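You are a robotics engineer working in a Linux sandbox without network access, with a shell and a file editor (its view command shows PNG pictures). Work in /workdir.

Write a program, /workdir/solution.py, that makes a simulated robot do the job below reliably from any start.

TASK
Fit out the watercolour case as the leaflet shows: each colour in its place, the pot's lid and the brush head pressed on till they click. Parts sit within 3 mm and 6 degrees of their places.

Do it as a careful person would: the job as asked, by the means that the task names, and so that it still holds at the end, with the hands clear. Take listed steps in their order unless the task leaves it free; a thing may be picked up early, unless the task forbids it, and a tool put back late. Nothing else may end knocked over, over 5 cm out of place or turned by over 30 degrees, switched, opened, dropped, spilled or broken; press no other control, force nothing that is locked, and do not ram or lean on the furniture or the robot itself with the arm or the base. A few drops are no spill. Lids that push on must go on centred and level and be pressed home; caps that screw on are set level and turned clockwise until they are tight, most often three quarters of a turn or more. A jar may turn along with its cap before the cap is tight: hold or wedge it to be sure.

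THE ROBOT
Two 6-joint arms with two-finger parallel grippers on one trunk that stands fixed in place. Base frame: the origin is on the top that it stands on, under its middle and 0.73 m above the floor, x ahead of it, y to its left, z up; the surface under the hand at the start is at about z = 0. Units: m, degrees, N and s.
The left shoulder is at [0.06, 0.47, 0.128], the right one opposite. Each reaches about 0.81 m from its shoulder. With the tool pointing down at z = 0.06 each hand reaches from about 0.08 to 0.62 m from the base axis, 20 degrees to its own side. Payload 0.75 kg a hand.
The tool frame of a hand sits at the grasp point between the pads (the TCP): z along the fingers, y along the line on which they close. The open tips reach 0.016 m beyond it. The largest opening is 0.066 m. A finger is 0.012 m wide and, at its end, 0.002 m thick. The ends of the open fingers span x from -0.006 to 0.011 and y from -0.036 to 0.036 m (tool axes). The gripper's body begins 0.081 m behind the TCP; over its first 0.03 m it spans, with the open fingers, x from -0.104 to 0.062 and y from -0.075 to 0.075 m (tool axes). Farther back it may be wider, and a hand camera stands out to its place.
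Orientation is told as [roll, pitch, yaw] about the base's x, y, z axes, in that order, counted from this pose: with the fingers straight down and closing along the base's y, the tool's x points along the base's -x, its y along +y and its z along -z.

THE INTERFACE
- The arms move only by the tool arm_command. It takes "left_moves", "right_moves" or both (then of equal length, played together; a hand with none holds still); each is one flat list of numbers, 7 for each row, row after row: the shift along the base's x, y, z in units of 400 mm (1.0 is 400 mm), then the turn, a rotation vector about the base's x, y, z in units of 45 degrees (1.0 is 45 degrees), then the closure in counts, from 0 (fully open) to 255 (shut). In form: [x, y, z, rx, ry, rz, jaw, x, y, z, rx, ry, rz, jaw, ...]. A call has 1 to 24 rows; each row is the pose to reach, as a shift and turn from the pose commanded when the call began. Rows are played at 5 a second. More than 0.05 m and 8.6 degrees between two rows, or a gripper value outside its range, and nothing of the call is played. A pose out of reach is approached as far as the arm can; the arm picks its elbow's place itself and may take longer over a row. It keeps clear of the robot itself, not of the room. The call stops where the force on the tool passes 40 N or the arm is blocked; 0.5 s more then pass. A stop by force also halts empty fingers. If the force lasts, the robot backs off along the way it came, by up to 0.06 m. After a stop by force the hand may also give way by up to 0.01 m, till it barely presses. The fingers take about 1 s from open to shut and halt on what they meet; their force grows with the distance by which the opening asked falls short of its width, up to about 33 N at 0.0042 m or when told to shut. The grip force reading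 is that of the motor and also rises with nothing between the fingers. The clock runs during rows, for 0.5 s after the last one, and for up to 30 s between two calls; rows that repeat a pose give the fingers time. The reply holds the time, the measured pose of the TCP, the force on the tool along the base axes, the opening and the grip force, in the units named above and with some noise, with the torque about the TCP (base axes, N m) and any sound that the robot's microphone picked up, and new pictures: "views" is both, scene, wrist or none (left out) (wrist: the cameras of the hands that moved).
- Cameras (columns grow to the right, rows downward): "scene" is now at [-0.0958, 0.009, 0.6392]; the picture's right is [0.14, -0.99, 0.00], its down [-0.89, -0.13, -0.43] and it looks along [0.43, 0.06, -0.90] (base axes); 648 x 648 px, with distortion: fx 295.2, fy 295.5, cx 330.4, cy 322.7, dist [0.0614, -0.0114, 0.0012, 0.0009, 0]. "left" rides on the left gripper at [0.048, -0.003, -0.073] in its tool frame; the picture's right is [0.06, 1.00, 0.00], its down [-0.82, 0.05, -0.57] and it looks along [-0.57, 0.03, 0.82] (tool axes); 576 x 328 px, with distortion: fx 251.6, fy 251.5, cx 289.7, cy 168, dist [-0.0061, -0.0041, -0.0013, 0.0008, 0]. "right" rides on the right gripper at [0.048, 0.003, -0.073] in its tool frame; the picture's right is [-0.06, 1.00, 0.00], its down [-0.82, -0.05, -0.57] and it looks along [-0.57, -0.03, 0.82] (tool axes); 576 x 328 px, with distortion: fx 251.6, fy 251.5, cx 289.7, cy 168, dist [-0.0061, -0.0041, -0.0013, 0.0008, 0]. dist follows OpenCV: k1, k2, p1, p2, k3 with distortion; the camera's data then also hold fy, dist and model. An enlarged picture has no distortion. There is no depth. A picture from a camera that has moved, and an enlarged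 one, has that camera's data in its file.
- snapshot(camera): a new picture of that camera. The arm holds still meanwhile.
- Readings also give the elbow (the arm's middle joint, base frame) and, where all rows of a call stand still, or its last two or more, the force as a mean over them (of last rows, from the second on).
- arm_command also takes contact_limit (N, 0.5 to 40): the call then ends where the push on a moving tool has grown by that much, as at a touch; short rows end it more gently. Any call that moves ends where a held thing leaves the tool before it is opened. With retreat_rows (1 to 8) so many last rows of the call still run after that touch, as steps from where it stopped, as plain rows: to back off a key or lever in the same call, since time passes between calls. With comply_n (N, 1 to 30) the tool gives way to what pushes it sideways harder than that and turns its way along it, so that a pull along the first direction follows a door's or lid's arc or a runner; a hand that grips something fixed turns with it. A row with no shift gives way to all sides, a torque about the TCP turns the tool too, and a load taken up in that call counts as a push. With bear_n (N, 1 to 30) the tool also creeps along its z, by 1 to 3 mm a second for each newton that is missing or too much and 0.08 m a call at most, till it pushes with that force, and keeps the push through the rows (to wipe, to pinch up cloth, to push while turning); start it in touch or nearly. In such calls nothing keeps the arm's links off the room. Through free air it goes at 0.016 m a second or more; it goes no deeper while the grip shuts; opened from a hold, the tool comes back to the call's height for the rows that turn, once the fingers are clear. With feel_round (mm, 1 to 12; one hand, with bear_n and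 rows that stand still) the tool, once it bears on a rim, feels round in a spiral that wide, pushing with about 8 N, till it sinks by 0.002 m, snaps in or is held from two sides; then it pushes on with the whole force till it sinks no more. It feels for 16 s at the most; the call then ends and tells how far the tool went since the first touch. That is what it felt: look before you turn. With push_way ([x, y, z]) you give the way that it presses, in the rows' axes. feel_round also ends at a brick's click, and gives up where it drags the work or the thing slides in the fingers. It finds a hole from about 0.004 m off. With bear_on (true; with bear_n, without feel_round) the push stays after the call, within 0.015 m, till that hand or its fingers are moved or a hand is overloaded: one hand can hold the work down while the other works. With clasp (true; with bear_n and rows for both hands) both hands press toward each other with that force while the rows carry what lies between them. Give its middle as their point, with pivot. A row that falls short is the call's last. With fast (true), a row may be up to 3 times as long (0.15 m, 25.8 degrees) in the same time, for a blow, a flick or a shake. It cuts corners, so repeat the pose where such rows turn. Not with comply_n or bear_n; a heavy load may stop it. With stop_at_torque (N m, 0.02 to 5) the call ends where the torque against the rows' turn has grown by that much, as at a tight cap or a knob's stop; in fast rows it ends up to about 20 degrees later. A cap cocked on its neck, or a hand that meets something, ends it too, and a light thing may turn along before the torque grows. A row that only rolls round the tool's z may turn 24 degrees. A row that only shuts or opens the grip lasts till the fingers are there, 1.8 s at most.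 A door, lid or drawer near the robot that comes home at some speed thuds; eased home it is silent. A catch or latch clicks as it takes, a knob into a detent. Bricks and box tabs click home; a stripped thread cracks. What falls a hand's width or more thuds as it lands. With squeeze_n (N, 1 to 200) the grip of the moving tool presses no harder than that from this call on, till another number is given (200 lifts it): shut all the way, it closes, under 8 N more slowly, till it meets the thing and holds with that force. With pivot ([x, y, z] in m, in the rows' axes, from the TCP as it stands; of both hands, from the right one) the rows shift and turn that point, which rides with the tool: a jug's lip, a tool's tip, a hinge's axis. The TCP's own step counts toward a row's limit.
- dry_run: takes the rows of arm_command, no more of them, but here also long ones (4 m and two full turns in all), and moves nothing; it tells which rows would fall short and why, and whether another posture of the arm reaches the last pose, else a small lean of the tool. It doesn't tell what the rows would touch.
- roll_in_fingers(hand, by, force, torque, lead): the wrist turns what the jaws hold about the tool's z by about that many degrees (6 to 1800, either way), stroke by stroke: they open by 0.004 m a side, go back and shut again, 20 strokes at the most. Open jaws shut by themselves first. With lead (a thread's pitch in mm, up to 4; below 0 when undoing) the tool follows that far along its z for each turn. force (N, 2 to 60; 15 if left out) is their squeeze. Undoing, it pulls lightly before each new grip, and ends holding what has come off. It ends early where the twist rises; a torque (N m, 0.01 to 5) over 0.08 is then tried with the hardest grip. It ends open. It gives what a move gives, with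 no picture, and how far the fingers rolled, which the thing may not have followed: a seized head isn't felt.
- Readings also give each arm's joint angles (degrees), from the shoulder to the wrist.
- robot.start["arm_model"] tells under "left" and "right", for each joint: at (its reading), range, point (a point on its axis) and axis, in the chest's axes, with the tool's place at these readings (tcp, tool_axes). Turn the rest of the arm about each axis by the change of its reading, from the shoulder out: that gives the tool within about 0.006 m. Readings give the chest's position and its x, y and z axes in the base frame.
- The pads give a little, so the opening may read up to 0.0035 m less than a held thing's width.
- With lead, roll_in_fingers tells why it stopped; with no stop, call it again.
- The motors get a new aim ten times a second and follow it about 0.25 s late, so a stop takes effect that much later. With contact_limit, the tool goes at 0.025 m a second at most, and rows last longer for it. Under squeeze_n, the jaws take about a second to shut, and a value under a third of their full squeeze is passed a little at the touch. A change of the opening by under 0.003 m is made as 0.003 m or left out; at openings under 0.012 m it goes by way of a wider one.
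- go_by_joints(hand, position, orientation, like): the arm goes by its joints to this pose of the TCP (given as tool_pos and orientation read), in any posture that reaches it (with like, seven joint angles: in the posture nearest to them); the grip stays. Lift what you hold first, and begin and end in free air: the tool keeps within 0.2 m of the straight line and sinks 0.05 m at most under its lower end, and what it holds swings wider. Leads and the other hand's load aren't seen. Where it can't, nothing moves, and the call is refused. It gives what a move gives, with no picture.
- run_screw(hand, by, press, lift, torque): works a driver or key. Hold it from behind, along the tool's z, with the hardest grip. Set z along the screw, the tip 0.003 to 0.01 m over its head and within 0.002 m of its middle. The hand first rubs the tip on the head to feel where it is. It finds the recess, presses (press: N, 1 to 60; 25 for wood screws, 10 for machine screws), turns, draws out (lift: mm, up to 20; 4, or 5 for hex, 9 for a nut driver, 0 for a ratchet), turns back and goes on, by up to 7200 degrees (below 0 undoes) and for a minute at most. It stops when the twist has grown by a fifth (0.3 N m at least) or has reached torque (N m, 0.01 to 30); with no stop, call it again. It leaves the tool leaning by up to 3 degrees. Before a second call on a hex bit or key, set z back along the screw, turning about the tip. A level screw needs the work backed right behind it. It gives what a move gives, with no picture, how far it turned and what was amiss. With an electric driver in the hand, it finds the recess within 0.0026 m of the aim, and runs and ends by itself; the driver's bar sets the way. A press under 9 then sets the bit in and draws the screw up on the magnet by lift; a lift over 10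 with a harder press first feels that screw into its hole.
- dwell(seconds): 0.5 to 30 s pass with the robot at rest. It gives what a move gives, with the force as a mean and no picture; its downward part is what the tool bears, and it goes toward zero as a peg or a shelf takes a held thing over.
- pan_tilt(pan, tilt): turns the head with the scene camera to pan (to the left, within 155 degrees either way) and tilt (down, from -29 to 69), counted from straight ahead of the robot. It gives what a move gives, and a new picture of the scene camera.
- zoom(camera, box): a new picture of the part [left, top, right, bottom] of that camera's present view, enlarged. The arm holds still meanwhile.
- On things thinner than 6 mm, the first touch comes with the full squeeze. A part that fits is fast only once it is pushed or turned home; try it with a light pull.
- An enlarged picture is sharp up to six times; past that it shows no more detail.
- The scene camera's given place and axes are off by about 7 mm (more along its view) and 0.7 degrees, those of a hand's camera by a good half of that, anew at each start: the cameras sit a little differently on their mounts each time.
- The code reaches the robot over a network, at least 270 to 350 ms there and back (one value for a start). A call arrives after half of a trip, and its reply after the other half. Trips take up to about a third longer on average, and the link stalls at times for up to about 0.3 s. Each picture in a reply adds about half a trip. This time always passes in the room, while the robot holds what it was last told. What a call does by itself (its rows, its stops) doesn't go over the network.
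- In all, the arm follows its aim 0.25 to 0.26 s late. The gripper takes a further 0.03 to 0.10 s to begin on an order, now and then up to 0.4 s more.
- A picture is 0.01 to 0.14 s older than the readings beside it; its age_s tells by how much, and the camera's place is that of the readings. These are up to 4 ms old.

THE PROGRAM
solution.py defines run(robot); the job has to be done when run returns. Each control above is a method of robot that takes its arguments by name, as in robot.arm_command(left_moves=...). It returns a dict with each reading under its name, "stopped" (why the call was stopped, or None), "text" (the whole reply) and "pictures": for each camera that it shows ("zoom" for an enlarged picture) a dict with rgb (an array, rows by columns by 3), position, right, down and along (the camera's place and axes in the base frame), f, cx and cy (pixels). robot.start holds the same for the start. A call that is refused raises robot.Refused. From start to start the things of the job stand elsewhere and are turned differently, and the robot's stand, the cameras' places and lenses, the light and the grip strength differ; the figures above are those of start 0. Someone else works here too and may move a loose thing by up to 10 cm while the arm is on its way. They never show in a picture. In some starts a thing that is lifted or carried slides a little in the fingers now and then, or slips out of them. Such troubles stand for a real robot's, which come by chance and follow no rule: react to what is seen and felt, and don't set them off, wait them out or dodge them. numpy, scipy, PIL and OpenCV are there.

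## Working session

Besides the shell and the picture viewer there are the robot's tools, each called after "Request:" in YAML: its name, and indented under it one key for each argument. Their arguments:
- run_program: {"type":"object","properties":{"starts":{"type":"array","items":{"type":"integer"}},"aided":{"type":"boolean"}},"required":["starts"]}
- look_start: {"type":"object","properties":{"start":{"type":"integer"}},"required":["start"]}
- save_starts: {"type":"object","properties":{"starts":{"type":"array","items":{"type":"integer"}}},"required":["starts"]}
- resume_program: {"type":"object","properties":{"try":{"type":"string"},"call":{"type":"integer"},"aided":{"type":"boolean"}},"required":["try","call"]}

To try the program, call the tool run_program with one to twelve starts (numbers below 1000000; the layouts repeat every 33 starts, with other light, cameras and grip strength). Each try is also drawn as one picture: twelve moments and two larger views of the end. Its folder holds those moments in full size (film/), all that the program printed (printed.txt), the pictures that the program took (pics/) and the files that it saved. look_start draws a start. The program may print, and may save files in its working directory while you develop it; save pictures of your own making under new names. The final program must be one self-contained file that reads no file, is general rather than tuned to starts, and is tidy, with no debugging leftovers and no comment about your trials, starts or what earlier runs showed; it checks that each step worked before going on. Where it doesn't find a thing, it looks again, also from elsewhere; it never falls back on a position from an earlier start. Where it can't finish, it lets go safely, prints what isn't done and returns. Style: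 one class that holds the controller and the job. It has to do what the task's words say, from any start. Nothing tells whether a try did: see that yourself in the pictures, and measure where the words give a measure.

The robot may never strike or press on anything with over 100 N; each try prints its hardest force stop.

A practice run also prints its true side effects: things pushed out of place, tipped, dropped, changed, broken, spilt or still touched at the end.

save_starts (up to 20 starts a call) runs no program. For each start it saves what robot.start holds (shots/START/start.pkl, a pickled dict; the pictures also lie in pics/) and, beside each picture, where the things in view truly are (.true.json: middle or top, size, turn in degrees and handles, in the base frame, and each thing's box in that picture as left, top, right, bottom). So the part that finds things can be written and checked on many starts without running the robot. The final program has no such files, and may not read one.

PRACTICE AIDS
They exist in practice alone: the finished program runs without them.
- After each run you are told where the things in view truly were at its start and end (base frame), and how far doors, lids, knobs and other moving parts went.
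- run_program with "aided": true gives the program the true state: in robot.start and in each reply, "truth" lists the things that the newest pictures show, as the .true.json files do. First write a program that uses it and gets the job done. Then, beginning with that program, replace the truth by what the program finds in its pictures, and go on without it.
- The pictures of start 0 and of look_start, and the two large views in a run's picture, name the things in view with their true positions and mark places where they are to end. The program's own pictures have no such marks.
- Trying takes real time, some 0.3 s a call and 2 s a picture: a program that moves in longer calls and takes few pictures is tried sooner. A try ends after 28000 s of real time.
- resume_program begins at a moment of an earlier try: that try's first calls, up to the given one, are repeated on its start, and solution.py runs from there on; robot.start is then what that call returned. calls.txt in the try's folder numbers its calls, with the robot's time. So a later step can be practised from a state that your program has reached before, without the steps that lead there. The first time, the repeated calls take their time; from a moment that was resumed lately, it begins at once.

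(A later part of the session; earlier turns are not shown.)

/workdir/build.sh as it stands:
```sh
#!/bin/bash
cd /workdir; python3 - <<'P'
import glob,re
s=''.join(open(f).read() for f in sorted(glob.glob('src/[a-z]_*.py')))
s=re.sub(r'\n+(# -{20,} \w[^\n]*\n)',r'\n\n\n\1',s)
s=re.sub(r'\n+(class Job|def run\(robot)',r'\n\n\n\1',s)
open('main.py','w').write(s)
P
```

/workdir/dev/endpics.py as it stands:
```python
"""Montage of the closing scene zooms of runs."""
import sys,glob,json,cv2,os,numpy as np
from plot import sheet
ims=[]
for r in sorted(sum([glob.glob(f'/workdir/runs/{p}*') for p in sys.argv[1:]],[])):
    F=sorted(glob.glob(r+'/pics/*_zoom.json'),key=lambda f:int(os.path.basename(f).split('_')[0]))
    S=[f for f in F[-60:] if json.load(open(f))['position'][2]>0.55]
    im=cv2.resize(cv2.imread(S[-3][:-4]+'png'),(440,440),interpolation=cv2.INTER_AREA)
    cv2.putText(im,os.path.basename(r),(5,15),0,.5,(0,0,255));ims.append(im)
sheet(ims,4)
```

```bash
cd /workdir; ls; ./build.sh; wc -l main.py; awk 'length>110' main.py; python3 -c "import main"; cat solution.py; cat dev/devjob.py
```

```text
__pycache__
build.sh
dev
main.py
mont.py
pics
runs
shots
solution.py
src
start0
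2001 main.py
import sys
sys.path.insert(0,'/workdir');sys.path.insert(0,'/workdir/dev')
from devjob import *
class D(Dev):
    def survey(s):
        if getattr(s,'nt',0)>=2:raise KeyError('enough')
        super().survey()
    def review(s):raise KeyError('done')
def run(robot):
    J=D(robot);J.limit=1;J.sweep=False;J.only={'far carrier','near carrier'};J.go()
import pickle,copy,time,os
from main import *
import main
np.set_printoptions(precision=2,suppress=True,linewidth=200)
def short(p):return gap(p,np.eye(4))/np.repeat([1,DEG],3)
def dg(a,b):return gap(a,b)/np.repeat([1,DEG],3)
MODELS={m.name:m for m in(*PARTS,CASE,BOARD,LEAFLET)}
def fake_leaflet(J):return SimpleNamespace(shape=LEAFLET,pose=J.case.pose@shift((195,12,-26))@turn(Y,-60*DEG)@shift(LEAFLET.half*[1,0,-1]))
def draw(v,things,others=(),sc=1):
    im=cv2.resize(np.ascontiguousarray(np.clip(v.rgb,0,255).astype(np.uint8)[...,::-1]),None,fx=sc,fy=sc,interpolation=cv2.INTER_CUBIC)
    for t in things:
        e=visible_edges(v,t,others);off,st=seek_edges(v,e,2);tol=0.6+0.12*pixels_per_mm(v,t.pose[:3,3])
        for p,w,o,s in zip(e.pixels,e.weights,off,st):
            f=np.exp(-.5*(o/tol)**2)*np.sqrt(s*s/(s*s+9))
            cv2.circle(im,tuple(int(x) for x in np.round(((p+.5)*sc-.5)*16)),int(8+16*w),(0,int(255*f),int(255*(1-f))),-1,cv2.LINE_AA,4)
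    return im
def spied_sits(f,view,thing,place):
    got={};fb,nt=main.fit_best,main.nearest_twin
    def spy(v,item,*a,**k):fb(v,item,*a,**k);got['pose']=item.pose
    def spy2(m,p,like):
        if 'pose' in got:got['pose']=p
        return nt(m,p,like)
    main.fit_best,main.nearest_twin=spy,spy2
    try:return f(view,thing,place),got['pose']
    finally:main.fit_best,main.nearest_twin=fb,nt
class Counter:
    def __init__(s,robot,n=0):s.r=robot;s.n=n;s.start=robot.start;s.Refused=robot.Refused;s.keys=set(robot.start);s.hook=None
    def __getattr__(s,name):
        f=getattr(s.r,name)
        def call(**k):
            s.n+=1;r=f(**k)
            if s.hook:s.hook(name,r)
            return r
        return call
class Pk(pickle.Pickler):
    def persistent_id(s,o):
        if isinstance(o,SimpleNamespace):
            if hasattr(o,'hull'):return o.name
            if hasattr(o,'smooth'):return 'view'
class Un(pickle.Unpickler):
    def persistent_load(s,i):return MODELS.get(i)
class Dev(Job):
    def save(s):
        Pk(open(f'dbg/state{s.robot.n}.pk','wb')).dump({k:v for k,v in vars(s).items() if k not in('robot','out','pics','reply','grasps','truth','troubles') and not callable(v)});s.log('state',s.robot.n)
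    @classmethod
    def resume(cls,robot,run,n):
        import glob
        s=cls.__new__(cls);vars(s).update(Un(open(glob.glob(f'/workdir/runs/{run}*/dbg/state{n}.pk')[0],'rb')).load())
        s.robot=Counter(robot,n);s.robot.hook=s.hook;s.out=open('log.txt','w');s.pics=[];s.t0=time.time();os.makedirs('dbg',exist_ok=True);s.grasps={m.name:grasps(m) for m in PARTS};s.prepare=lambda:None;s.nt=0;s.troubles=(RuntimeError,ValueError,IndexError,cv2.error,robot.Refused);s.clicks=0;s.earlier=getattr(s,"earlier",[]);s.in_vain=getattr(s,"in_vain",[]);s.leaflet=getattr(s,"leaflet",None) or fake_leaflet(s)
        for a in s.arms:a.clicked=False
        for p,f in zip(s.places,places_in(s.case)):vars(p).update({k:v for k,v in vars(f).items() if k not in('thing','base')})
        return s
    def hook(s,name,r):
        if r.get('heard'):s.log('HEARD',r['heard'])
    def go(s,f=None):
        try:(f or s.run)()
        except Exception as e:
            import traceback;s.log('EXC',traceback.format_exc()[-700:] if not isinstance(e,KeyError) else e)
        finally:s.dump()
    def __init__(s,robot):
        s.t0=time.time();s.pics=[];s.tag='';s.out=open('log.txt','w');s.n=0;s.t=0;s.truth=robot.start.get('truth',[]);os.makedirs('dbg',exist_ok=True);robot=Counter(robot);robot.hook=s.hook;super().__init__(robot)
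    def log(s,*a):print(s.n,'%.0fs'%s.t,*[('%.2f'%x if isinstance(x,float) else x) for x in a],file=s.out,flush=True)
    def read(s,arm,reply):
        super().read(arm,reply);s.t=reply.get('t',0);s.reply=reply
        if reply.get('stopped'):s.log('STOPPED',reply['stopped'])
        if 'out of reach' in reply.get('text',''):s.log('SHORT',[l for l in reply['text'].split('\n') if 'out of reach' in l],(arm.q/DEG).round())
    def show(s,label,things,v=None,others=None):
        im=draw(v or s.view,things,s.things if others is None else others);cv2.putText(im,f'{s.n} {label}',(4,14),0,.5,(0,255,255));cv2.imwrite(f'dbg/{s.n:03d}_{label.split()[0]}.png',im)
    def hand_view(s,arm,points):
        v=s.view=super().hand_view(arm,points);s.n+=1
        s.keep(dict(n=s.n,casts=s.casts,drift=arm.drift,placed={p.name:[i for i,t in enumerate(s.things) if t is p.thing] for p in s.places if p.thing},camera=arm.name,rgb=v.rgb.astype(np.uint8),f=v.f,centre=v.centre,pose=v.pose,tag=s.tag,opening=arm.opening,tool=s.tool(arm),q=arm.q,free=np.packbits(v.free),held=arm.held and arm.held.shape.name,grasp=arm.grasp,things=[(t.shape.name,t.pose.copy()) for t in s.things]))
        return v
    def keep(s,d):pickle.dump(d,open(f'dbg/{s.n:03d}.pkl','wb'))
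    def survey(s):
        super().survey();s.log('survey',[(t.shape.name,round(float(t.score),2)) for t in s.things if hasattr(t,'score') and t.score<.66],'missing',[m.name for m in PARTS if s.missing(m)])
    def inspect(s,point,distance,follow_up=True):
        if not s.sweep and not any(s.missing(p.shape) for p in s.places if p.name in s.only):return
        n=len(s.things);super().inspect(point,distance,follow_up);s.log('inspect',point,[(t.shape.name,round(float(t.score),2),t.pose[:3,3],t.pose[2,2].round(2)) for t in s.things[n:]]);s.show('inspect',s.things[n:])
    def plan(s,thing,seat=None,variety=0):
        p=super().plan(thing,seat,variety)
        if getattr(s,'dry',None):s.log('dry',len(s.dry),'ok',sorted(a for a,b in s.dry if b)[::6],'no',sorted(a for a,b in s.dry if not b)[::-6]);s.dry=[]
        if p:s.log('== plan',s.tag,p.arm.name,'final' if p.final else 'stage',float(p.cost),'lean',(angle_between(np.array([(thing.pose@p.grasp)[:3,2],(p.goal@p.grasp)[:3,2]]),-Z)/DEG).round(),thing.pose[:3,3].round(),p.goal[:3,3].round(),*(['SKEW',dg(p.pick,p.grasp).round()] if np.abs(p.pick-p.grasp).max()>.01 else []))
        return p
    only=None;sweep=True
    def advance(s,place):
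        if s.only and place.name not in s.only:return
        if place.tries>s.most:raise KeyError('too many tries')
        s.tag=place.name;s.save();return super().advance(place)
    def refind(s,arm,thing):
        b=thing.pose
        try:return super().refind(arm,thing)
        finally:s.log('refind',float(thing.score),dg(thing.pose,b).round(1),*([list(PAINTS)[thing.paints.min(0).argmin()],thing.paints.min(1)] if thing.shape is PAN else []));s.show('refind %.2f'%thing.score,[thing])
    def take(s,thing,plan):
        try:super().take(thing,plan)
        finally:s.log('took',plan.arm.opening,float(plan.width))
        if thing.shape.name in s.drop:
            s.drop=[d for d in s.drop if d!=thing.shape.name];arm=plan.arm
            r=np.random.default_rng(int(abs(thing.pose[0,3])*1000));way=unit((plan.goal-thing.pose)[:3,3]*[1,1,0])*r.uniform(10,45)+r.uniform(5,25)*Z
            s.reach(arm,shift(way)@s.tool(arm),5,10);s.reach(arm,nudged(s.tool(arm),np.r_[0,0,0,s.tip*DEG*turn(Z,r.uniform(0,6.3))[:3,0]]),5,10)
            s.grip(arm,FULL_OPENING);s.play(arm,np.array([arm.aim]*5));s.rise(arm,60);s.grip(arm,0);raise RuntimeError('DROP emulated')
    tip=0;most=99;drop=();drop_high=0
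    def measure_grasp(s,arm,others=()):
        b=inverse(arm.grasp)
        try:return super().measure_grasp(arm,others)
        finally:s.log('  grasp',float(arm.held.match),dg(inverse(arm.grasp),b));s.show('grasp',[arm.held],others=())
    def register(s,arm,place):
        b=arm.drift;bp=place.base.thing.pose;super().register(arm,place);base=place.base.thing;T=s.tool(arm)
        s.log('  reg',float(s.case.match),float(base.match),dg(T,inverse(arm.drift)@T),*(['base',dg(base.pose,bp)[[0,1,5]]] if base is not s.case else []))
        s.show('register',[s.case]+[base]*(base is not s.case)+[arm.held]*bool(arm.held))
    def lower(s,arm,goal,height):
        s.goal=goal;a=dg(s.tool(arm)@inverse(arm.grasp),goal);r=super().lower(arm,goal,height)
        s.log('  lower',float(height),a[[0,1,2,5]],'->',dg(s.tool(arm)@inverse(arm.grasp),goal),'f',arm.force.round());return r
    def play(s,arm,aims,**k):
        q0,a0=arm.q,arm.aim
        try:return super().play(arm,aims,**k)
        finally:
            if s.pressing:s.log('    p',dg(s.tool(arm)@inverse(arm.grasp),s.goal).round(1),arm.force.round())
            r=s.reply;s.pics.append(dict(arm=arm.name,q0=q0,a0=a0,aim=aims[-1],q=arm.q,bias=arm.bias,anchored=arm.anchored,f=r[arm.name+'_contact_force'],mf=r.get(arm.name+'_mean force'),m=r[arm.name+'_moment'],held=bool(arm.held),k=k,t=s.t,stopped=r['stopped'],rows=len(aims)))
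    def move(s,arm,path,pace=40,free=True):
        s.before=s.tool(arm),arm.q;s.moves=getattr(s,'moves',0)+1;super().move(arm,path,pace,free)
    def plunge(s,arm,goal,place):
        depth=place.depth;s.goal=goal;s.moves=0;super().plunge(arm,goal,place);T,q=s.before;h=(T@inverse(arm.grasp)-goal)[2,3];r=s.has_entered(arm,goal,place);F=shift(-place.shape.half[2]*Z)
        s.cross=s.tool(arm,s.swung(arm,q,depth-h))@inverse(arm.grasp)
        s.log('  plunge',r,s.moves,'h %.1f'%(h-depth),dg(s.cross@F,shift(depth*Z)@goal@F)[[0,1,3,4,5]].round(1),'->',dg(s.tool(arm)@inverse(arm.grasp)@F,goal@F)[:3].round(1),'f',arm.force.round());return r
    def rub(s,arm,goal,radius,centre):
        r=super().rub(arm,goal,radius,centre);s.goal=goal;F=shift(-arm.held.shape.half[2]*Z);s.log('  rub',radius,dg(s.tool(arm)@inverse(arm.grasp)@F,s.goal@F).round(1),'f',arm.force.round());return r
    def push_home(s,arm,goal,place):
        r=super().push_home(arm,goal,place)
        if not r or place.depth>8:s.log('  HOME' if r else '  NOT HOME',dg(s.tool(arm)@inverse(arm.grasp),goal).round(1))
        return r
    def is_allowed(s,arm,tool,ask):
        n=s.robot.n;r=super().is_allowed(arm,tool,ask)
        if s.robot.n>n:s.dry=getattr(s,'dry',[])+[(round(float(room_to_base(arm.links,s.joints(arm,tool)))),r)]
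        return r
    def press(s,arm,goal):
        s.goal=goal;s.pressing=True
        try:r=super().press(arm,goal)
        finally:s.pressing=False
    pressing=False
    def grip(s,arm,opening,**k):
        o=arm.opening;super().grip(arm,opening,**k)
        if opening>o+3 and arm.opening<opening-4:s.log('STUCK',float(o),float(opening),float(arm.opening))
    def note(s,trouble):
        s.log('TROUBLE',trouble);s.nt=getattr(s,'nt',0)+1
        if isinstance(trouble,(ValueError,IndexError,cv2.error)):
            import traceback;s.log(traceback.format_exc()[-600:])
        if s.nt>getattr(s,'limit',6):raise KeyError('too many troubles')
    def sits(s,view,thing,place):
        r,p=spied_sits(super().sits,view,thing,place);got=dict(pose=p)
        t=SimpleNamespace(shape=thing.shape,pose=got['pose']);N=[*PAINTS,'white'];m=paint_misfits(view,t,[o for o in s.things if o is not thing]) if thing.shape is PAN else None
        if m is not None:m=np.r_[m[0],m[1,0]]
        s.log('CHECK' if view.shade else 'REVIEW',place.name,bool(r),float(thing.match),dg(nearest_twin(t.shape,t.pose,s.seat(place)),s.seat(place)).round(1),*([N[np.argsort(m)[0]],N[np.argsort(m)[1]],float(np.sort(m)[1])] if m is not None else []))
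        if not view.shade:s.n+=1
        s.show('check',[t],view,[o for o in s.things if o is not thing]);return r
    def review(s):
        if s.only and any(not p.thing for p in s.places if p.name in s.only):return
        super().review()
        if s.only and all(p.thing for p in s.places if p.name in s.only):raise KeyError('done')
    def scene_view(s,centre,half):
        v=super().scene_view(centre,half);s.sv=getattr(s,'sv',0)+1;return v
    def dump(s):
        s.log('END real %.0f cpu %.0f'%(time.time()-s.t0,time.process_time()),[p.name for p in s.places if not p.thing and (not s.only or p.name in s.only)])
        pickle.dump(dict(start=s.robot.start,pics=s.pics,case=s.case.pose,scene=s.scene_pose,board=s.board.pose,casts=s.casts,arms=[{k:v for k,v in vars(a).items() if k!='held'} for a in s.arms]),open('log.pkl','wb'))
```

```bash
cd /workdir; diff dev/sol_054.py main.py
```

```text
295c295
< CELL_PITCH, CELL_DEPTH = 26.0, 4.5
---
> CELL_PITCH, CELL_SIZE, CELL_DEPTH = 26.0, (21.6, 32.8), 4.5
316c316
<     *[pocket(((i - 2.5) * CELL_PITCH, 0, 12), (21.6, 32.8), CELL_DEPTH, (3, 4)) for i in range(6)]],
---
>     *[pocket(((i - 2.5) * CELL_PITCH, 0, 12), CELL_SIZE, CELL_DEPTH, (3, 4)) for i in range(6)]],
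724a725
>     A carrier with no room at its sides is taken by the walls of two of its cells.
736a738,740
>     for angle in np.arange(-22.5, 23, 7.5) if model is CARRIER else ():
>         pose = shift((model.half[2] - CELL_DEPTH) * Z) @ turn(Z, np.pi / 2) @ DOWN @ turn(Y, DEG * angle)
>         found.append((pose, 3 * CELL_PITCH - CELL_SIZE[0], 20 + abs(angle) / 10))
748c752
<     offsets = range(-50, 51, 25) if model is CARRIER else [0]
---
>     offsets = CELL_PITCH * np.arange(-2, 3) if model is CARRIER else [0]
1477,1478c1481,1482
<     def calibrate_mount(self, arm):
<         """Finds how the hand camera sits relative to the fingertips."""
---
>     def calibrate_mount(self, arm, least_match):
>         """Finds how the hand camera sits relative to the fingertips; tells whether both are seen well."""
1483,1486c1487,1492
<         fingers.pose = matches(view, fingers, 9, depths=np.arange(-12, 13, 2))[0]
<         fit(view, [(fingers, leeway(4, 0.3))], reaches=(6, 5, 4, 3, 2, 2))
<         arm.mount = inverse(fingers.pose) @ arm.mount
<         return fingers.match
---
>         starts = [start for depth in (-14, -7, 0, 7, 14)
>                   for start in matches(view, fingers, 14, depths=depth + np.arange(-3, 4, 1.5), count=2)]
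>         fit_best(view, fingers, starts, [(fingers, leeway(8, 0.3))])
>         if fingers.match > least_match:
>             arm.mount = inverse(fingers.pose) @ arm.mount
>         return fingers.match > least_match
1502,1503c1508,1509
<         x = np.zeros(12)
<         for tried in range(12):
---
>         x, mounted = np.zeros(12), False
>         for tried in range(18):
1511,1512c1517,1519
<             if not tried:
<                 self.calibrate_mount(arm)
---
>             mounted = mounted or self.calibrate_mount(arm, 0.72 - 0.03 * tried)
>             if not mounted:
>                 continue
```

```bash
cd /workdir; grep -n "TIME_LIMIT" main.py; for d in runs/05[245]*; do echo $d $(tail -1 $d/calls.txt | cut -c1-60); done; sed -n '/def run(self)/,$p' main.py | head -80
```

```text
680:TIME_LIMIT = 9000
1938:            due = place.base.thing and not place.thing and self.time < TIME_LIMIT
runs/052_start140 800 1513.8 s arm_command
runs/052_start151 933 1714.5 s arm_command
runs/052_start158 799 1552.4 s arm_command
runs/052_start28 753 1451.9 s arm_command
runs/052_start29 828 1587.9 s zoom
runs/052_start30 1440 2852.9 s arm_command
runs/052_start31 901 1613.9 s zoom
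runs/052_start32 847 1532.4 s arm_command
runs/054_start145 895 1607.0 s arm_command
runs/054_start152 895 1702.2 s zoom
runs/054_start153 830 1550.0 s zoom
runs/054_start154 832 1579.1 s arm_command
runs/054_start155 815 1485.4 s zoom
runs/054_start156 849 1537.6 s arm_command
runs/054_start159 804 1512.1 s zoom
runs/054_start162 1035 1940.6 s zoom
runs/055_start132 1402 3085.8 s arm_command
runs/055_start133 761 1305.6 s zoom
runs/055_start134 840 1580.8 s zoom
runs/055_start135 802 1482.2 s arm_command
runs/055_start136 739 1340.0 s arm_command
runs/055_start137 891 1751.4 s zoom
runs/055_start138 769 1429.4 s arm_command
runs/055_start139 731 1331.7 s zoom
runs/055_start141 1040 1801.8 s zoom
runs/055_start142 3731 9050.4 s zoom
    def run(self):
        try:
            self.prepare()
            for _ in range(4):
                for step in sorted({place.step for place in self.places}):
                    for place in 8 * [place for place in self.places if place.step == step]:
                        self.fill(place)
                if self.succeeds(self.review) and all(place.thing for place in self.places):
                    return print("The case is fitted out.")
        except self.troubles as trouble:
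            print("Giving up:", trouble)
        self.withdraw()
        print("Not done:", ", ".join(place.name for place in self.places if not place.thing) or "anything")


def run(robot):
    Job(robot).run()
```

```bash
cd /workdir; sed -i 's/^TIME_LIMIT = 9000/TIME_LIMIT = 4500/' src/*.py; ./build.sh; grep -n "TIME_LIMIT =" main.py; sed -n 718,765p main.py; sed -n '/    def plan(self/,/    def take(self/p' main.py | head -110; cp main.py solution.py; python3 -c "import solution"
```

```text
680:TIME_LIMIT = 4500


def grasps(model):
    """Poses of the tool in a model's frame, with the width held and a cost for each.

    Tall things are best held with a lean that lets the hand camera see their side, flat things
    so that it looks down on them. The righting grasps can set a thing upright from its side.
    A carrier with no room at its sides is taken by the walls of two of its cells.
    """
    sides = [0] if model.is_round else np.flatnonzero(model.half < FULL_OPENING / 2 - 5)
    found, tallness = [], min(max(model.half[2] / model.half[0] - 0.5, 0) * 2, 4)
    for side, way, angle, short in grid(sides, (1, -1), np.arange(0, 360, 7.5), (0, 2)):
        across = way * np.eye(3)[int(side)]
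        towards = spin(turn(across, DEG * angle), -Z if side < 2 else X)
        axes = np.column_stack([np.cross(across, towards), across, towards])
        if way > 0 or not model.is_round:
            found.append((rigid(axes, model.grip * Z - short * towards), 2 * model.half[int(side)],
                          0.4 * short + 1.5 * (model is BLOCK and side == 0)
                          + tallness * np.clip(1 + axes[2, 0] / 0.37, 0, 1.5)
                          + (4 - tallness) * np.clip(-3 * axes[2, 0] - 1, 0, 1)))
    for angle in np.arange(-22.5, 23, 7.5) if model is CARRIER else ():
        pose = shift((model.half[2] - CELL_DEPTH) * Z) @ turn(Z, np.pi / 2) @ DOWN @ turn(Y, DEG * angle)
        found.append((pose, 3 * CELL_PITCH - CELL_SIZE[0], 20 + abs(angle) / 10))
    poses, widths, costs = map(np.array, zip(*found))
    floor = solid((999, 999, 100), shift(-(50 + model.half[2]) * Z))
    righting = (np.abs(poses[:, 2, 2] + 0.7) < 0.12) & (clearance(poses, gripper_points(40), [floor]) > 0.3)
    return SimpleNamespace(poses=poses, widths=widths, costs=costs, righting=righting)


def dodges(model):
    """Ways to a thing in a tight spot, the cheapest first: penalty, offset along it, degrees askew.

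    Fingers that come askew turn the thing straight as they close, unless they span its length.
    """
    offsets = CELL_PITCH * np.arange(-2, 3) if model is CARRIER else [0]
    ways = grid(offsets, min(12, 600 / model.half.max()) * np.arange(-3, 4))
    return sorted((6 * way.any() + np.abs(way) @ [1 / 12, 1 / 6], *way) for way in ways)


def symmetries(model, step=15):
    return turn(Z, DEG * np.arange(0, 360, step if model.is_round else 180))


def nearest_twin(model, pose, like):
    """Of the poses in which a model looks the same as at pose, the one nearest to like."""
    twins = pose @ symmetries(model, 0.25)
    return twins[(twins * like)[:, :3, :3].sum((1, 2)).argmax()]

    def plan(self, thing, seat=None, variety=0):
        """The next transfer that brings a thing to its seat, or just aside: arm, grasp and goal.

        Random costs of up to variety lead to other grasps than those that have failed.
        """
        model, obstacles, plans = thing.shape, self.obstacles(thing), []
        gripped, spare, picks = self.picks(thing, obstacles)
        whims, ends = variety * self.random.random((2, len(picks[0][0]))) ** 0.3, picks

        def ready(pose):
            return pose[2, 2] > 0.5 or model.is_round

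        def consider(side, puts, extra, final):
            cost = picks[side][0] + puts[0] + extra + whims[side]
            best = cost.argmin()
            grasp, pick = inverse(np.array([gripped, thing.pose])) @ picks[side][1][best]
            plans.append(SimpleNamespace(
                cost=cost[best], arm=self.arms[side], grasp=grasp, pick=pick, spare=spare, final=final,
                width=self.grasps[model.name].widths[best], goal=puts[1][best] @ inverse(grasp)))

        if seat is not None:
            ends = [self.grasp_costs(arm, model, seat, obstacles) for arm in self.arms]
            for side in (0, 1) if ready(thing.pose) else ():
                consider(side, ends[side], 0, True)
        if all(plan.cost > 10 - variety / 2 for plan in plans):
            toward = (thing.pose if seat is None else seat)[:3, 3]
            righting = self.grasps[model.name].righting
            for pose, detour in zip(*self.resting_poses(thing, toward)):
                puts = [self.grasp_costs(arm, model, pose, obstacles,
                                         np.isfinite(np.minimum(pick[0], end[0])) | righting)
                        for arm, pick, end in zip(self.arms, picks, ends)]
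                onward = min([30 - 10 * pose[2, 2] + put[0][righting].min(initial=15) for put in puts]
                             + [(put[0] + end[0]).min() for put, end in zip(puts, ends) if ready(pose)])
                for side in (0, 1):
                    consider(side, puts[side], 2 + detour + onward, False)
        best = min(plans, key=lambda plan: plan.cost)
        return best if np.isfinite(best.cost) else None

    def plan_rest(self, arm):
        """A free spot nearby where the arm can put down what it holds."""
        poses, costs = self.resting_poses(arm.held, arm.held.pose[:3, 3])
        tools = poses @ arm.grasp
        room = clearance(tools, gripper_points(arm.opening + 9), self.obstacles(arm.held))
        strain = (self.strain(arm, tools) + self.strain(arm, shift(30 * Z) @ tools)) / 2
        return poses[np.argmin(costs + strain.clip(0, 1e4) + 30 * (1 - room).clip(0))]

    # ------------------------------------------------------------ calibrating

    def viewpoints(self, arm, target, distance):
        """Tool poses from which the hand camera looks down on a point, the easiest first."""
        tools = all_pairs(turn(Z, DEG * np.arange(0, 360, 20)) @ DOWN, turn(Y, DEG * np.arange(-30, 31, 15)))
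        in_view = carry(tools @ arm.mount, distance * unit(np.array([[0, -0.3, 1.0]])))[:, 0]
        tools = shift(target - in_view) @ tools
        cost = self.strain(arm, tools)
        cost[clearance(tools, gripper_points(FULL_OPENING), self.obstacles()) < 25] = np.inf
        return tools[[i for i in np.argsort(cost) if np.isfinite(cost[i])]]

    def calibrate_mount(self, arm, least_match):
        """Finds how the hand camera sits relative to the fingertips; tells whether both are seen well."""
        corners = grid([0], (-45, 45), (30, -25))
        view = self.hand_view(arm, carry(self.tool(arm), corners))
        view.pose, view.free[:] = arm.mount, 1
        fingers = SimpleNamespace(shape=finger_shape(arm.opening), pose=np.eye(4))
        starts = [start for depth in (-14, -7, 0, 7, 14)
                  for start in matches(view, fingers, 14, depths=depth + np.arange(-3, 4, 1.5), count=2)]
        fit_best(view, fingers, starts, [(fingers, leeway(8, 0.3))])
        if fingers.match > least_match:
            arm.mount = inverse(fingers.pose) @ arm.mount
        return fingers.match > least_match

    def calibrate(self, arm):
        """Fits the arm's joint offsets and base to sightings of the case from unlike postures."""
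        targets = carry(self.case.pose, grid((-50, 50), (-70, 70), [11]))
        tools = np.vstack([self.viewpoints(arm, target, distance)[:14]
                           for target in targets for distance in (215, 260)])
        postures, sightings = self.joints(arm, tools) * [3, 2, 2, 1, 1, 0.7], []
        novelty = -self.strain(arm, tools)

        def misfits(x):
            shoulder = shift(arm.links.shoulder)
            arm.offsets, arm.base = x[:6], nudged(shoulder, x[6:]) @ inverse(shoulder)
            errors = [gap(self.tool(arm, q), tool) * np.repeat([1, 200], 3) for q, tool in sightings]
            return np.r_[np.ravel(errors), x / np.repeat([3 * DEG, 12, 1.2 * DEG], (6, 3, 3))]

        x, mounted = np.zeros(12), False
        for tried in range(18):
            chosen = novelty.argmax()
            distances = np.linalg.norm(postures - postures[chosen], axis=1)
            novelty = np.minimum(novelty, distances) if tried else distances
            try:
                self.travel(arm, tools[chosen])
            except self.troubles as trouble:
                self.note(trouble)
            mounted = mounted or self.calibrate_mount(arm, 0.72 - 0.03 * tried)
            if not mounted:
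                continue
            view = self.hand_view(arm, carry(self.case.pose, CASE.hull))
            seen = SimpleNamespace(shape=CASE, pose=self.case.pose)
            rough = len(sightings) < 3
            doubt = 1 if rough else 0.35
            seen.pose = matches(view, seen, 45 * doubt, doubt * grid(*[(-3, 0, 3)] * 2, range(-8, 9, 2)),
                                doubt * np.arange(-14, 15, 7))[0]
            fit(view, [(seen, leeway(15, 5))], reaches=(8, 6, 5, 4, 3, 2, 2))
            if seen.match > 0.45:
                view.pose = self.case.pose @ inverse(seen.pose) @ view.pose
                self.balance(view, arm.name)
                sightings.append((arm.q, view.pose @ inverse(arm.mount)))
                x = least_squares(misfits, x, loss="soft_l1", x_scale="jac").x
                misfits(x)
            if len(sightings) == 7:
```

Request:
run_program:
  starts: [165,175,143,144,146,147]

```text
start 165: the program ran to its end; ended at 1983 s after 993 calls; force stops 0; side effects: none; picture: runs/057_start165/film.png
truly, at the start (base frame, m): pan carrier middle [0.512, -0.074, 0.018], turned -91.0 degrees; pan carrier middle [0.185, -0.22, 0.013], turned -91.0 degrees; yellow paint pan middle [0.213, 0.203, 0.019], turned 167.0 degrees; orange paint pan middle [0.177, 0.283, 0.007], turned 138.0 degrees; red paint pan middle [0.3, 0.349, 0.019], turned -47.0 degrees; pink paint pan middle [0.394, 0.52, 0.007], turned -74.0 degrees; purple paint pan middle [0.209, 0.091, 0.019], turned 162.0 degrees; blue paint pan middle [0.259, 0.456, 0.019], turned -21.0 degrees; teal paint pan middle [0.226, 0.272, 0.019], turned 163.0 degrees; green paint pan middle [0.545, 0.379, 0.007], turned 55.0 degrees; beige paint pan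 middle [0.32, 0.455, 0.019], turned 7.0 degrees; brown paint pan middle [0.464, 0.502, 0.014], turned -58.0 degrees; grey paint pan middle [0.539, 0.423, 0.01], turned 154.0 degrees; black paint pan middle [0.388, 0.455, 0.019], turned 28.0 degrees; mixing dish middle [0.372, -0.171, 0.021], turned 10.0 degrees; blotting block middle [0.28, -0.168, 0.023], turned 167.0 degrees
truly, at the end (base frame, m): pan carrier middle [0.358, 0.121, 0.039], turned 90.0 degrees; pan carrier middle [0.418, 0.121, 0.039], turned -90.0 degrees; yellow paint pan middle [0.418, 0.186, 0.047], turned 90.0 degrees; orange paint pan middle [0.417, 0.16, 0.047], turned 90.0 degrees; red paint pan middle [0.417, 0.134, 0.047], turned -90.0 degrees; pink paint pan middle [0.418, 0.108, 0.047], turned 90.0 degrees; purple paint pan middle [0.417, 0.082, 0.047], turned 90.0 degrees; blue paint pan middle [0.418, 0.056, 0.047], turned 90.0 degrees; teal paint pan middle [0.359, 0.186, 0.047], turned 90.0 degrees; green paint pan middle [0.358, 0.16, 0.047], turned -90.0 degrees; beige paint pan middle [0.358, 0.134, 0.047], turned -90.0 degrees; brown paint pan middle [0.358, 0.108, 0.047], turned 89.0 degrees; grey paint pan middle [0.358, 0.082, 0.047], turned -91.0 degrees; black paint pan middle [0.357, 0.056, 0.047], turned -91.0 degrees; mixing dish middle [0.3, 0.171, 0.04], turned -1.0 degrees; blotting block middle [0.299, 0.094, 0.041], turned 90.0 degrees
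Trying again: the fingers closed to 0 mm on the carrier
Trying again: the pan is not where it was
The case is fitted out.

start 175: the program ran to its end; ended at 1675 s after 889 calls; force stops 0; side effects: none; picture: runs/057_start175/film.png
truly, at the start (base frame, m): pan carrier middle [0.475, -0.133, 0.018], turned -90.0 degrees; pan carrier middle [0.405, -0.133, 0.018], turned -90.0 degrees; yellow paint pan middle [0.211, 0.081, 0.019], turned 3.0 degrees; orange paint pan middle [0.365, 0.443, 0.019], turned -17.0 degrees; red paint pan middle [0.171, 0.319, 0.007], turned 36.0 degrees; pink paint pan middle [0.323, 0.501, 0.019], turned 44.0 degrees; purple paint pan middle [0.421, 0.499, 0.019], turned 11.0 degrees; blue paint pan middle [0.483, 0.242, 0.019], turned -7.0 degrees; teal paint pan middle [0.495, 0.371, 0.019], turned 174.0 degrees; green paint pan middle [0.226, 0.343, 0.019], turned 172.0 degrees; beige paint pan middle [0.518, 0.008, 0.019], turned 125.0 degrees; brown paint pan middle [0.397, 0.594, 0.007], turned -107.0 degrees; grey paint pan middle [0.415, 0.447, 0.019], turned -63.0 degrees; black paint pan middle [0.174, 0.4, 0.007], turned 103.0 degrees; mixing dish middle [0.566, -0.163, 0.009], turned -97.0 degrees; blotting block middle [0.166, 0.137, 0.011], turned -157.0 degrees
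truly, at the end (base frame, m): pan carrier middle [0.356, 0.172, 0.039], turned -90.0 degrees; pan carrier middle [0.416, 0.172, 0.039], turned -90.0 degrees; yellow paint pan middle [0.416, 0.237, 0.047], turned -90.0 degrees; orange paint pan middle [0.416, 0.211, 0.047], turned -90.0 degrees; red paint pan middle [0.416, 0.185, 0.047], turned -90.0 degrees; pink paint pan middle [0.416, 0.159, 0.047], turned -90.0 degrees; purple paint pan middle [0.416, 0.133, 0.047], turned -90.0 degrees; blue paint pan middle [0.416, 0.107, 0.047], turned -90.0 degrees; teal paint pan middle [0.355, 0.237, 0.047], turned -90.0 degrees; green paint pan middle [0.356, 0.211, 0.047], turned 90.0 degrees; beige paint pan middle [0.356, 0.185, 0.047], turned 91.0 degrees; brown paint pan middle [0.356, 0.159, 0.047], turned 90.0 degrees; grey paint pan middle [0.356, 0.133, 0.047], turned -90.0 degrees; black paint pan middle [0.356, 0.107, 0.047], turned 90.0 degrees; mixing dish middle [0.299, 0.221, 0.04], turned -96.0 degrees; blotting block middle [0.299, 0.146, 0.041], turned 90.0 degrees
Trying again: stopped in row 6 (right hand): the held thing left the tool; the commanded pose is now the measured one
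Trying again: stopped in row 6 (left hand): the held thing left the tool; the commanded pose is now the measured one
The case is fitted out.

start 143: the program ran to its end; ended at 1995 s after 1058 calls; force stops 0; side effects: none; picture: runs/057_start143/film.png
truly, at the start (base frame, m): pan carrier middle [0.475, -0.183, 0.018], turned -90.0 degrees; pan carrier middle [0.405, -0.183, 0.018], turned -90.0 degrees; yellow paint pan middle [0.28, 0.478, 0.019], turned -115.0 degrees; orange paint pan middle [0.24, 0.418, 0.019], turned 42.0 degrees; red paint pan middle [0.184, 0.39, 0.007], turned 177.0 degrees; pink paint pan middle [0.433, 0.338, 0.019], turned 47.0 degrees; purple paint pan middle [0.16, 0.044, 0.007], turned 156.0 degrees; blue paint pan middle [0.281, 0.316, 0.019], turned 143.0 degrees; teal paint pan middle [0.165, 0.171, 0.007], turned 105.0 degrees; green paint pan middle [0.541, 0.457, 0.007], turned -129.0 degrees; beige paint pan middle [0.516, 0.292, 0.019], turned -36.0 degrees; brown paint pan middle [0.451, 0.27, 0.019], turned 43.0 degrees; grey paint pan middle [0.479, 0.513, 0.007], turned -45.0 degrees; black paint pan middle [0.231, 0.509, 0.007], turned -103.0 degrees; mixing dish middle [0.162, -0.134, 0.009], turned 179.0 degrees; blotting block middle [0.495, 0.013, 0.023], turned -169.0 degrees
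truly, at the end (base frame, m): pan carrier middle [0.416, 0.122, 0.039], turned 90.0 degrees; pan carrier middle [0.356, 0.122, 0.039], turned 91.0 degrees; yellow paint pan middle [0.415, 0.187, 0.047], turned -90.0 degrees; orange paint pan middle [0.416, 0.161, 0.047], turned 90.0 degrees; red paint pan middle [0.416, 0.135, 0.047], turned -90.0 degrees; pink paint pan middle [0.416, 0.109, 0.047], turned -90.0 degrees; purple paint pan middle [0.416, 0.083, 0.047], turned 90.0 degrees; blue paint pan middle [0.416, 0.058, 0.047], turned -90.0 degrees; teal paint pan middle [0.355, 0.186, 0.047], turned 90.0 degrees; green paint pan middle [0.355, 0.16, 0.047], turned 91.0 degrees; beige paint pan middle [0.356, 0.134, 0.047], turned 91.0 degrees; brown paint pan middle [0.356, 0.108, 0.047], turned -89.0 degrees; grey paint pan middle [0.356, 0.083, 0.047], turned 91.0 degrees; black paint pan middle [0.356, 0.057, 0.047], turned -89.0 degrees; mixing dish middle [0.297, 0.171, 0.04], turned 113.0 degrees; blotting block middle [0.299, 0.095, 0.041], turned 91.0 degrees
Trying again: the pot is not where it was
The case is fitted out.

start 144: the program ran to its end; ended at 1649 s after 850 calls; force stops 0; side effects: none; picture: runs/057_start144/film.png
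truly, at the start (base frame, m): pan carrier middle [0.475, -0.183, 0.018], turned -90.0 degrees; pan carrier middle [0.405, -0.183, 0.018], turned -90.0 degrees; yellow paint pan middle [0.286, 0.285, 0.019], turned -98.0 degrees; orange paint pan middle [0.497, 0.188, 0.019], turned -65.0 degrees; red paint pan middle [0.515, 0.252, 0.019], turned -152.0 degrees; pink paint pan middle [0.441, 0.258, 0.019], turned 146.0 degrees; purple paint pan middle [0.353, 0.53, 0.007], turned -102.0 degrees; blue paint pan middle [0.325, 0.479, 0.019], turned 24.0 degrees; teal paint pan middle [0.184, 0.307, 0.007], turned 17.0 degrees; green paint pan middle [0.181, 0.192, 0.007], turned -171.0 degrees; beige paint pan middle [0.494, 0.049, 0.019], turned 160.0 degrees; brown paint pan middle [0.538, 0.37, 0.007], turned -4.0 degrees; grey paint pan middle [0.369, 0.467, 0.019], turned -176.0 degrees; black paint pan middle [0.532, 0.487, 0.014], turned 68.0 degrees; mixing dish middle [0.568, -0.19, 0.009], turned 102.0 degrees; blotting block middle [0.261, -0.116, 0.023], turned 45.0 degrees
truly, at the end (base frame, m): pan carrier middle [0.357, 0.12, 0.039], turned -90.0 degrees; pan carrier middle [0.417, 0.12, 0.039], turned -90.0 degrees; yellow paint pan middle [0.417, 0.184, 0.047], turned -90.0 degrees; orange paint pan middle [0.417, 0.158, 0.047], turned -90.0 degrees; red paint pan middle [0.417, 0.132, 0.047], turned 90.0 degrees; pink paint pan middle [0.417, 0.107, 0.047], turned 90.0 degrees; purple paint pan middle [0.417, 0.081, 0.047], turned -90.0 degrees; blue paint pan middle [0.417, 0.055, 0.047], turned -90.0 degrees; teal paint pan middle [0.357, 0.185, 0.047], turned 90.0 degrees; green paint pan middle [0.357, 0.159, 0.047], turned 89.0 degrees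; beige paint pan middle [0.357, 0.133, 0.047], turned 90.0 degrees; brown paint pan middle [0.357, 0.107, 0.047], turned -90.0 degrees; grey paint pan middle [0.357, 0.081, 0.047], turned 90.0 degrees; black paint pan middle [0.357, 0.055, 0.047], turned 90.0 degrees; mixing dish middle [0.299, 0.17, 0.04], turned 86.0 degrees; blotting block middle [0.299, 0.094, 0.041], turned -90.0 degrees
Trying again: the pan is not where it was
Trying again: stopped in row 16 (right hand): the held thing left the tool; the commanded pose is now the measured one
The case is fitted out.

start 146: the program ran to its end; ended at 1675 s after 872 calls; force stops 0; side effects: none; picture: runs/057_start146/film.png
truly, at the start (base frame, m): pan carrier middle [0.551, -0.204, 0.015], turned -172.0 degrees; pan carrier middle [0.367, -0.224, 0.018], turned -178.0 degrees; yellow paint pan middle [0.158, 0.344, 0.007], turned -44.0 degrees; orange paint pan middle [0.201, 0.233, 0.019], turned 20.0 degrees; red paint pan middle [0.389, 0.524, 0.007], turned 84.0 degrees; pink paint pan middle [0.29, 0.512, 0.01], turned -94.0 degrees; purple paint pan middle [0.313, 0.254, 0.019], turned 35.0 degrees; blue paint pan middle [0.306, 0.448, 0.019], turned 145.0 degrees; teal paint pan middle [0.227, 0.151, 0.019], turned -4.0 degrees; green paint pan middle [0.23, 0.392, 0.019], turned 155.0 degrees; beige paint pan middle [0.509, 0.516, 0.007], turned -27.0 degrees; brown paint pan middle [0.332, 0.32, 0.019], turned -116.0 degrees; grey paint pan middle [0.466, 0.519, 0.007], turned 158.0 degrees; black paint pan middle [0.514, 0.272, 0.019], turned -41.0 degrees; mixing dish middle [0.212, -0.023, 0.021], turned 83.0 degrees; blotting block middle [0.194, 0.061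, 0.021], turned 153.0 degrees
truly, at the end (base frame, m): pan carrier middle [0.358, 0.121, 0.039], turned -90.0 degrees; pan carrier middle [0.418, 0.121, 0.039], turned -90.0 degrees; yellow paint pan middle [0.418, 0.185, 0.047], turned 90.0 degrees; orange paint pan middle [0.418, 0.16, 0.047], turned -90.0 degrees; red paint pan middle [0.418, 0.134, 0.047], turned -90.0 degrees; pink paint pan middle [0.418, 0.108, 0.047], turned -90.0 degrees; purple paint pan middle [0.418, 0.082, 0.047], turned 90.0 degrees; blue paint pan middle [0.419, 0.055, 0.047], turned -90.0 degrees; teal paint pan middle [0.357, 0.185, 0.047], turned -90.0 degrees; green paint pan middle [0.358, 0.16, 0.047], turned 90.0 degrees; beige paint pan middle [0.357, 0.134, 0.047], turned -90.0 degrees; brown paint pan middle [0.358, 0.108, 0.047], turned -89.0 degrees; grey paint pan middle [0.358, 0.082, 0.047], turned 89.0 degrees; black paint pan middle [0.358, 0.056, 0.047], turned -90.0 degrees; mixing dish middle [0.3, 0.17, 0.04], turned 22.0 degrees; blotting block middle [0.3, 0.094, 0.041], turned -90.0 degrees
The case is fitted out.

start 147: the program ran to its end; ended at 1644 s after 959 calls; force stops 0; side effects: none; picture: runs/057_start147/film.png
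truly, at the start (base frame, m): pan carrier middle [0.475, -0.183, 0.018], turned -90.0 degrees; pan carrier middle [0.408, -0.243, 0.018], turned 95.0 degrees; yellow paint pan middle [0.157, 0.263, 0.007], turned -101.0 degrees; orange paint pan middle [0.38, 0.488, 0.019], turned -111.0 degrees; red paint pan middle [0.184, 0.367, 0.012], turned -83.0 degrees; pink paint pan middle [0.204, 0.509, 0.007], turned -57.0 degrees; purple paint pan middle [0.493, 0.344, 0.019], turned -69.0 degrees; blue paint pan middle [0.353, 0.257, 0.019], turned 16.0 degrees; teal paint pan middle [0.222, 0.207, 0.019], turned 68.0 degrees; green paint pan middle [0.208, 0.299, 0.019], turned 28.0 degrees; beige paint pan middle [0.35, 0.301, 0.019], turned -86.0 degrees; brown paint pan middle [0.273, 0.501, 0.014], turned -145.0 degrees; grey paint pan middle [0.555, 0.38, 0.007], turned -10.0 degrees; black paint pan middle [0.508, 0.261, 0.019], turned 9.0 degrees; mixing dish middle [0.171, -0.139, 0.009], turned 160.0 degrees; blotting block middle [0.334, -0.208, 0.023], turned -55.0 degrees
truly, at the end (base frame, m): pan carrier middle [0.416, 0.121, 0.039], turned -90.0 degrees; pan carrier middle [0.357, 0.119, 0.039], turned -90.0 degrees; yellow paint pan middle [0.416, 0.186, 0.047], turned -90.0 degrees; orange paint pan middle [0.416, 0.16, 0.047], turned 90.0 degrees; red paint pan middle [0.416, 0.134, 0.047], turned 90.0 degrees; pink paint pan middle [0.416, 0.108, 0.047], turned 90.0 degrees; purple paint pan middle [0.416, 0.082, 0.047], turned -90.0 degrees; blue paint pan middle [0.416, 0.056, 0.047], turned 90.0 degrees; teal paint pan middle [0.357, 0.184, 0.047], turned 90.0 degrees; green paint pan middle [0.357, 0.158, 0.047], turned -90.0 degrees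; beige paint pan middle [0.357, 0.133, 0.047], turned -90.0 degrees; brown paint pan middle [0.357, 0.106, 0.047], turned 90.0 degrees; grey paint pan middle [0.357, 0.081, 0.047], turned -90.0 degrees; black paint pan middle [0.358, 0.054, 0.047], turned 90.0 degrees; mixing dish middle [0.299, 0.17, 0.041], turned 53.0 degrees; blotting block middle [0.299, 0.093, 0.041], turned 90.0 degrees
The case is fitted out.
```

```bash
cd /workdir; cmp main.py solution.py && echo same; cp solution.py dev/sol_057.py; cd dev; python3 endpics.py 057; ls ../runs | tail -8
```

```text
same
056_start132
056_start142
057_start143
057_start144
057_start146
057_start147
057_start165
057_start175
```

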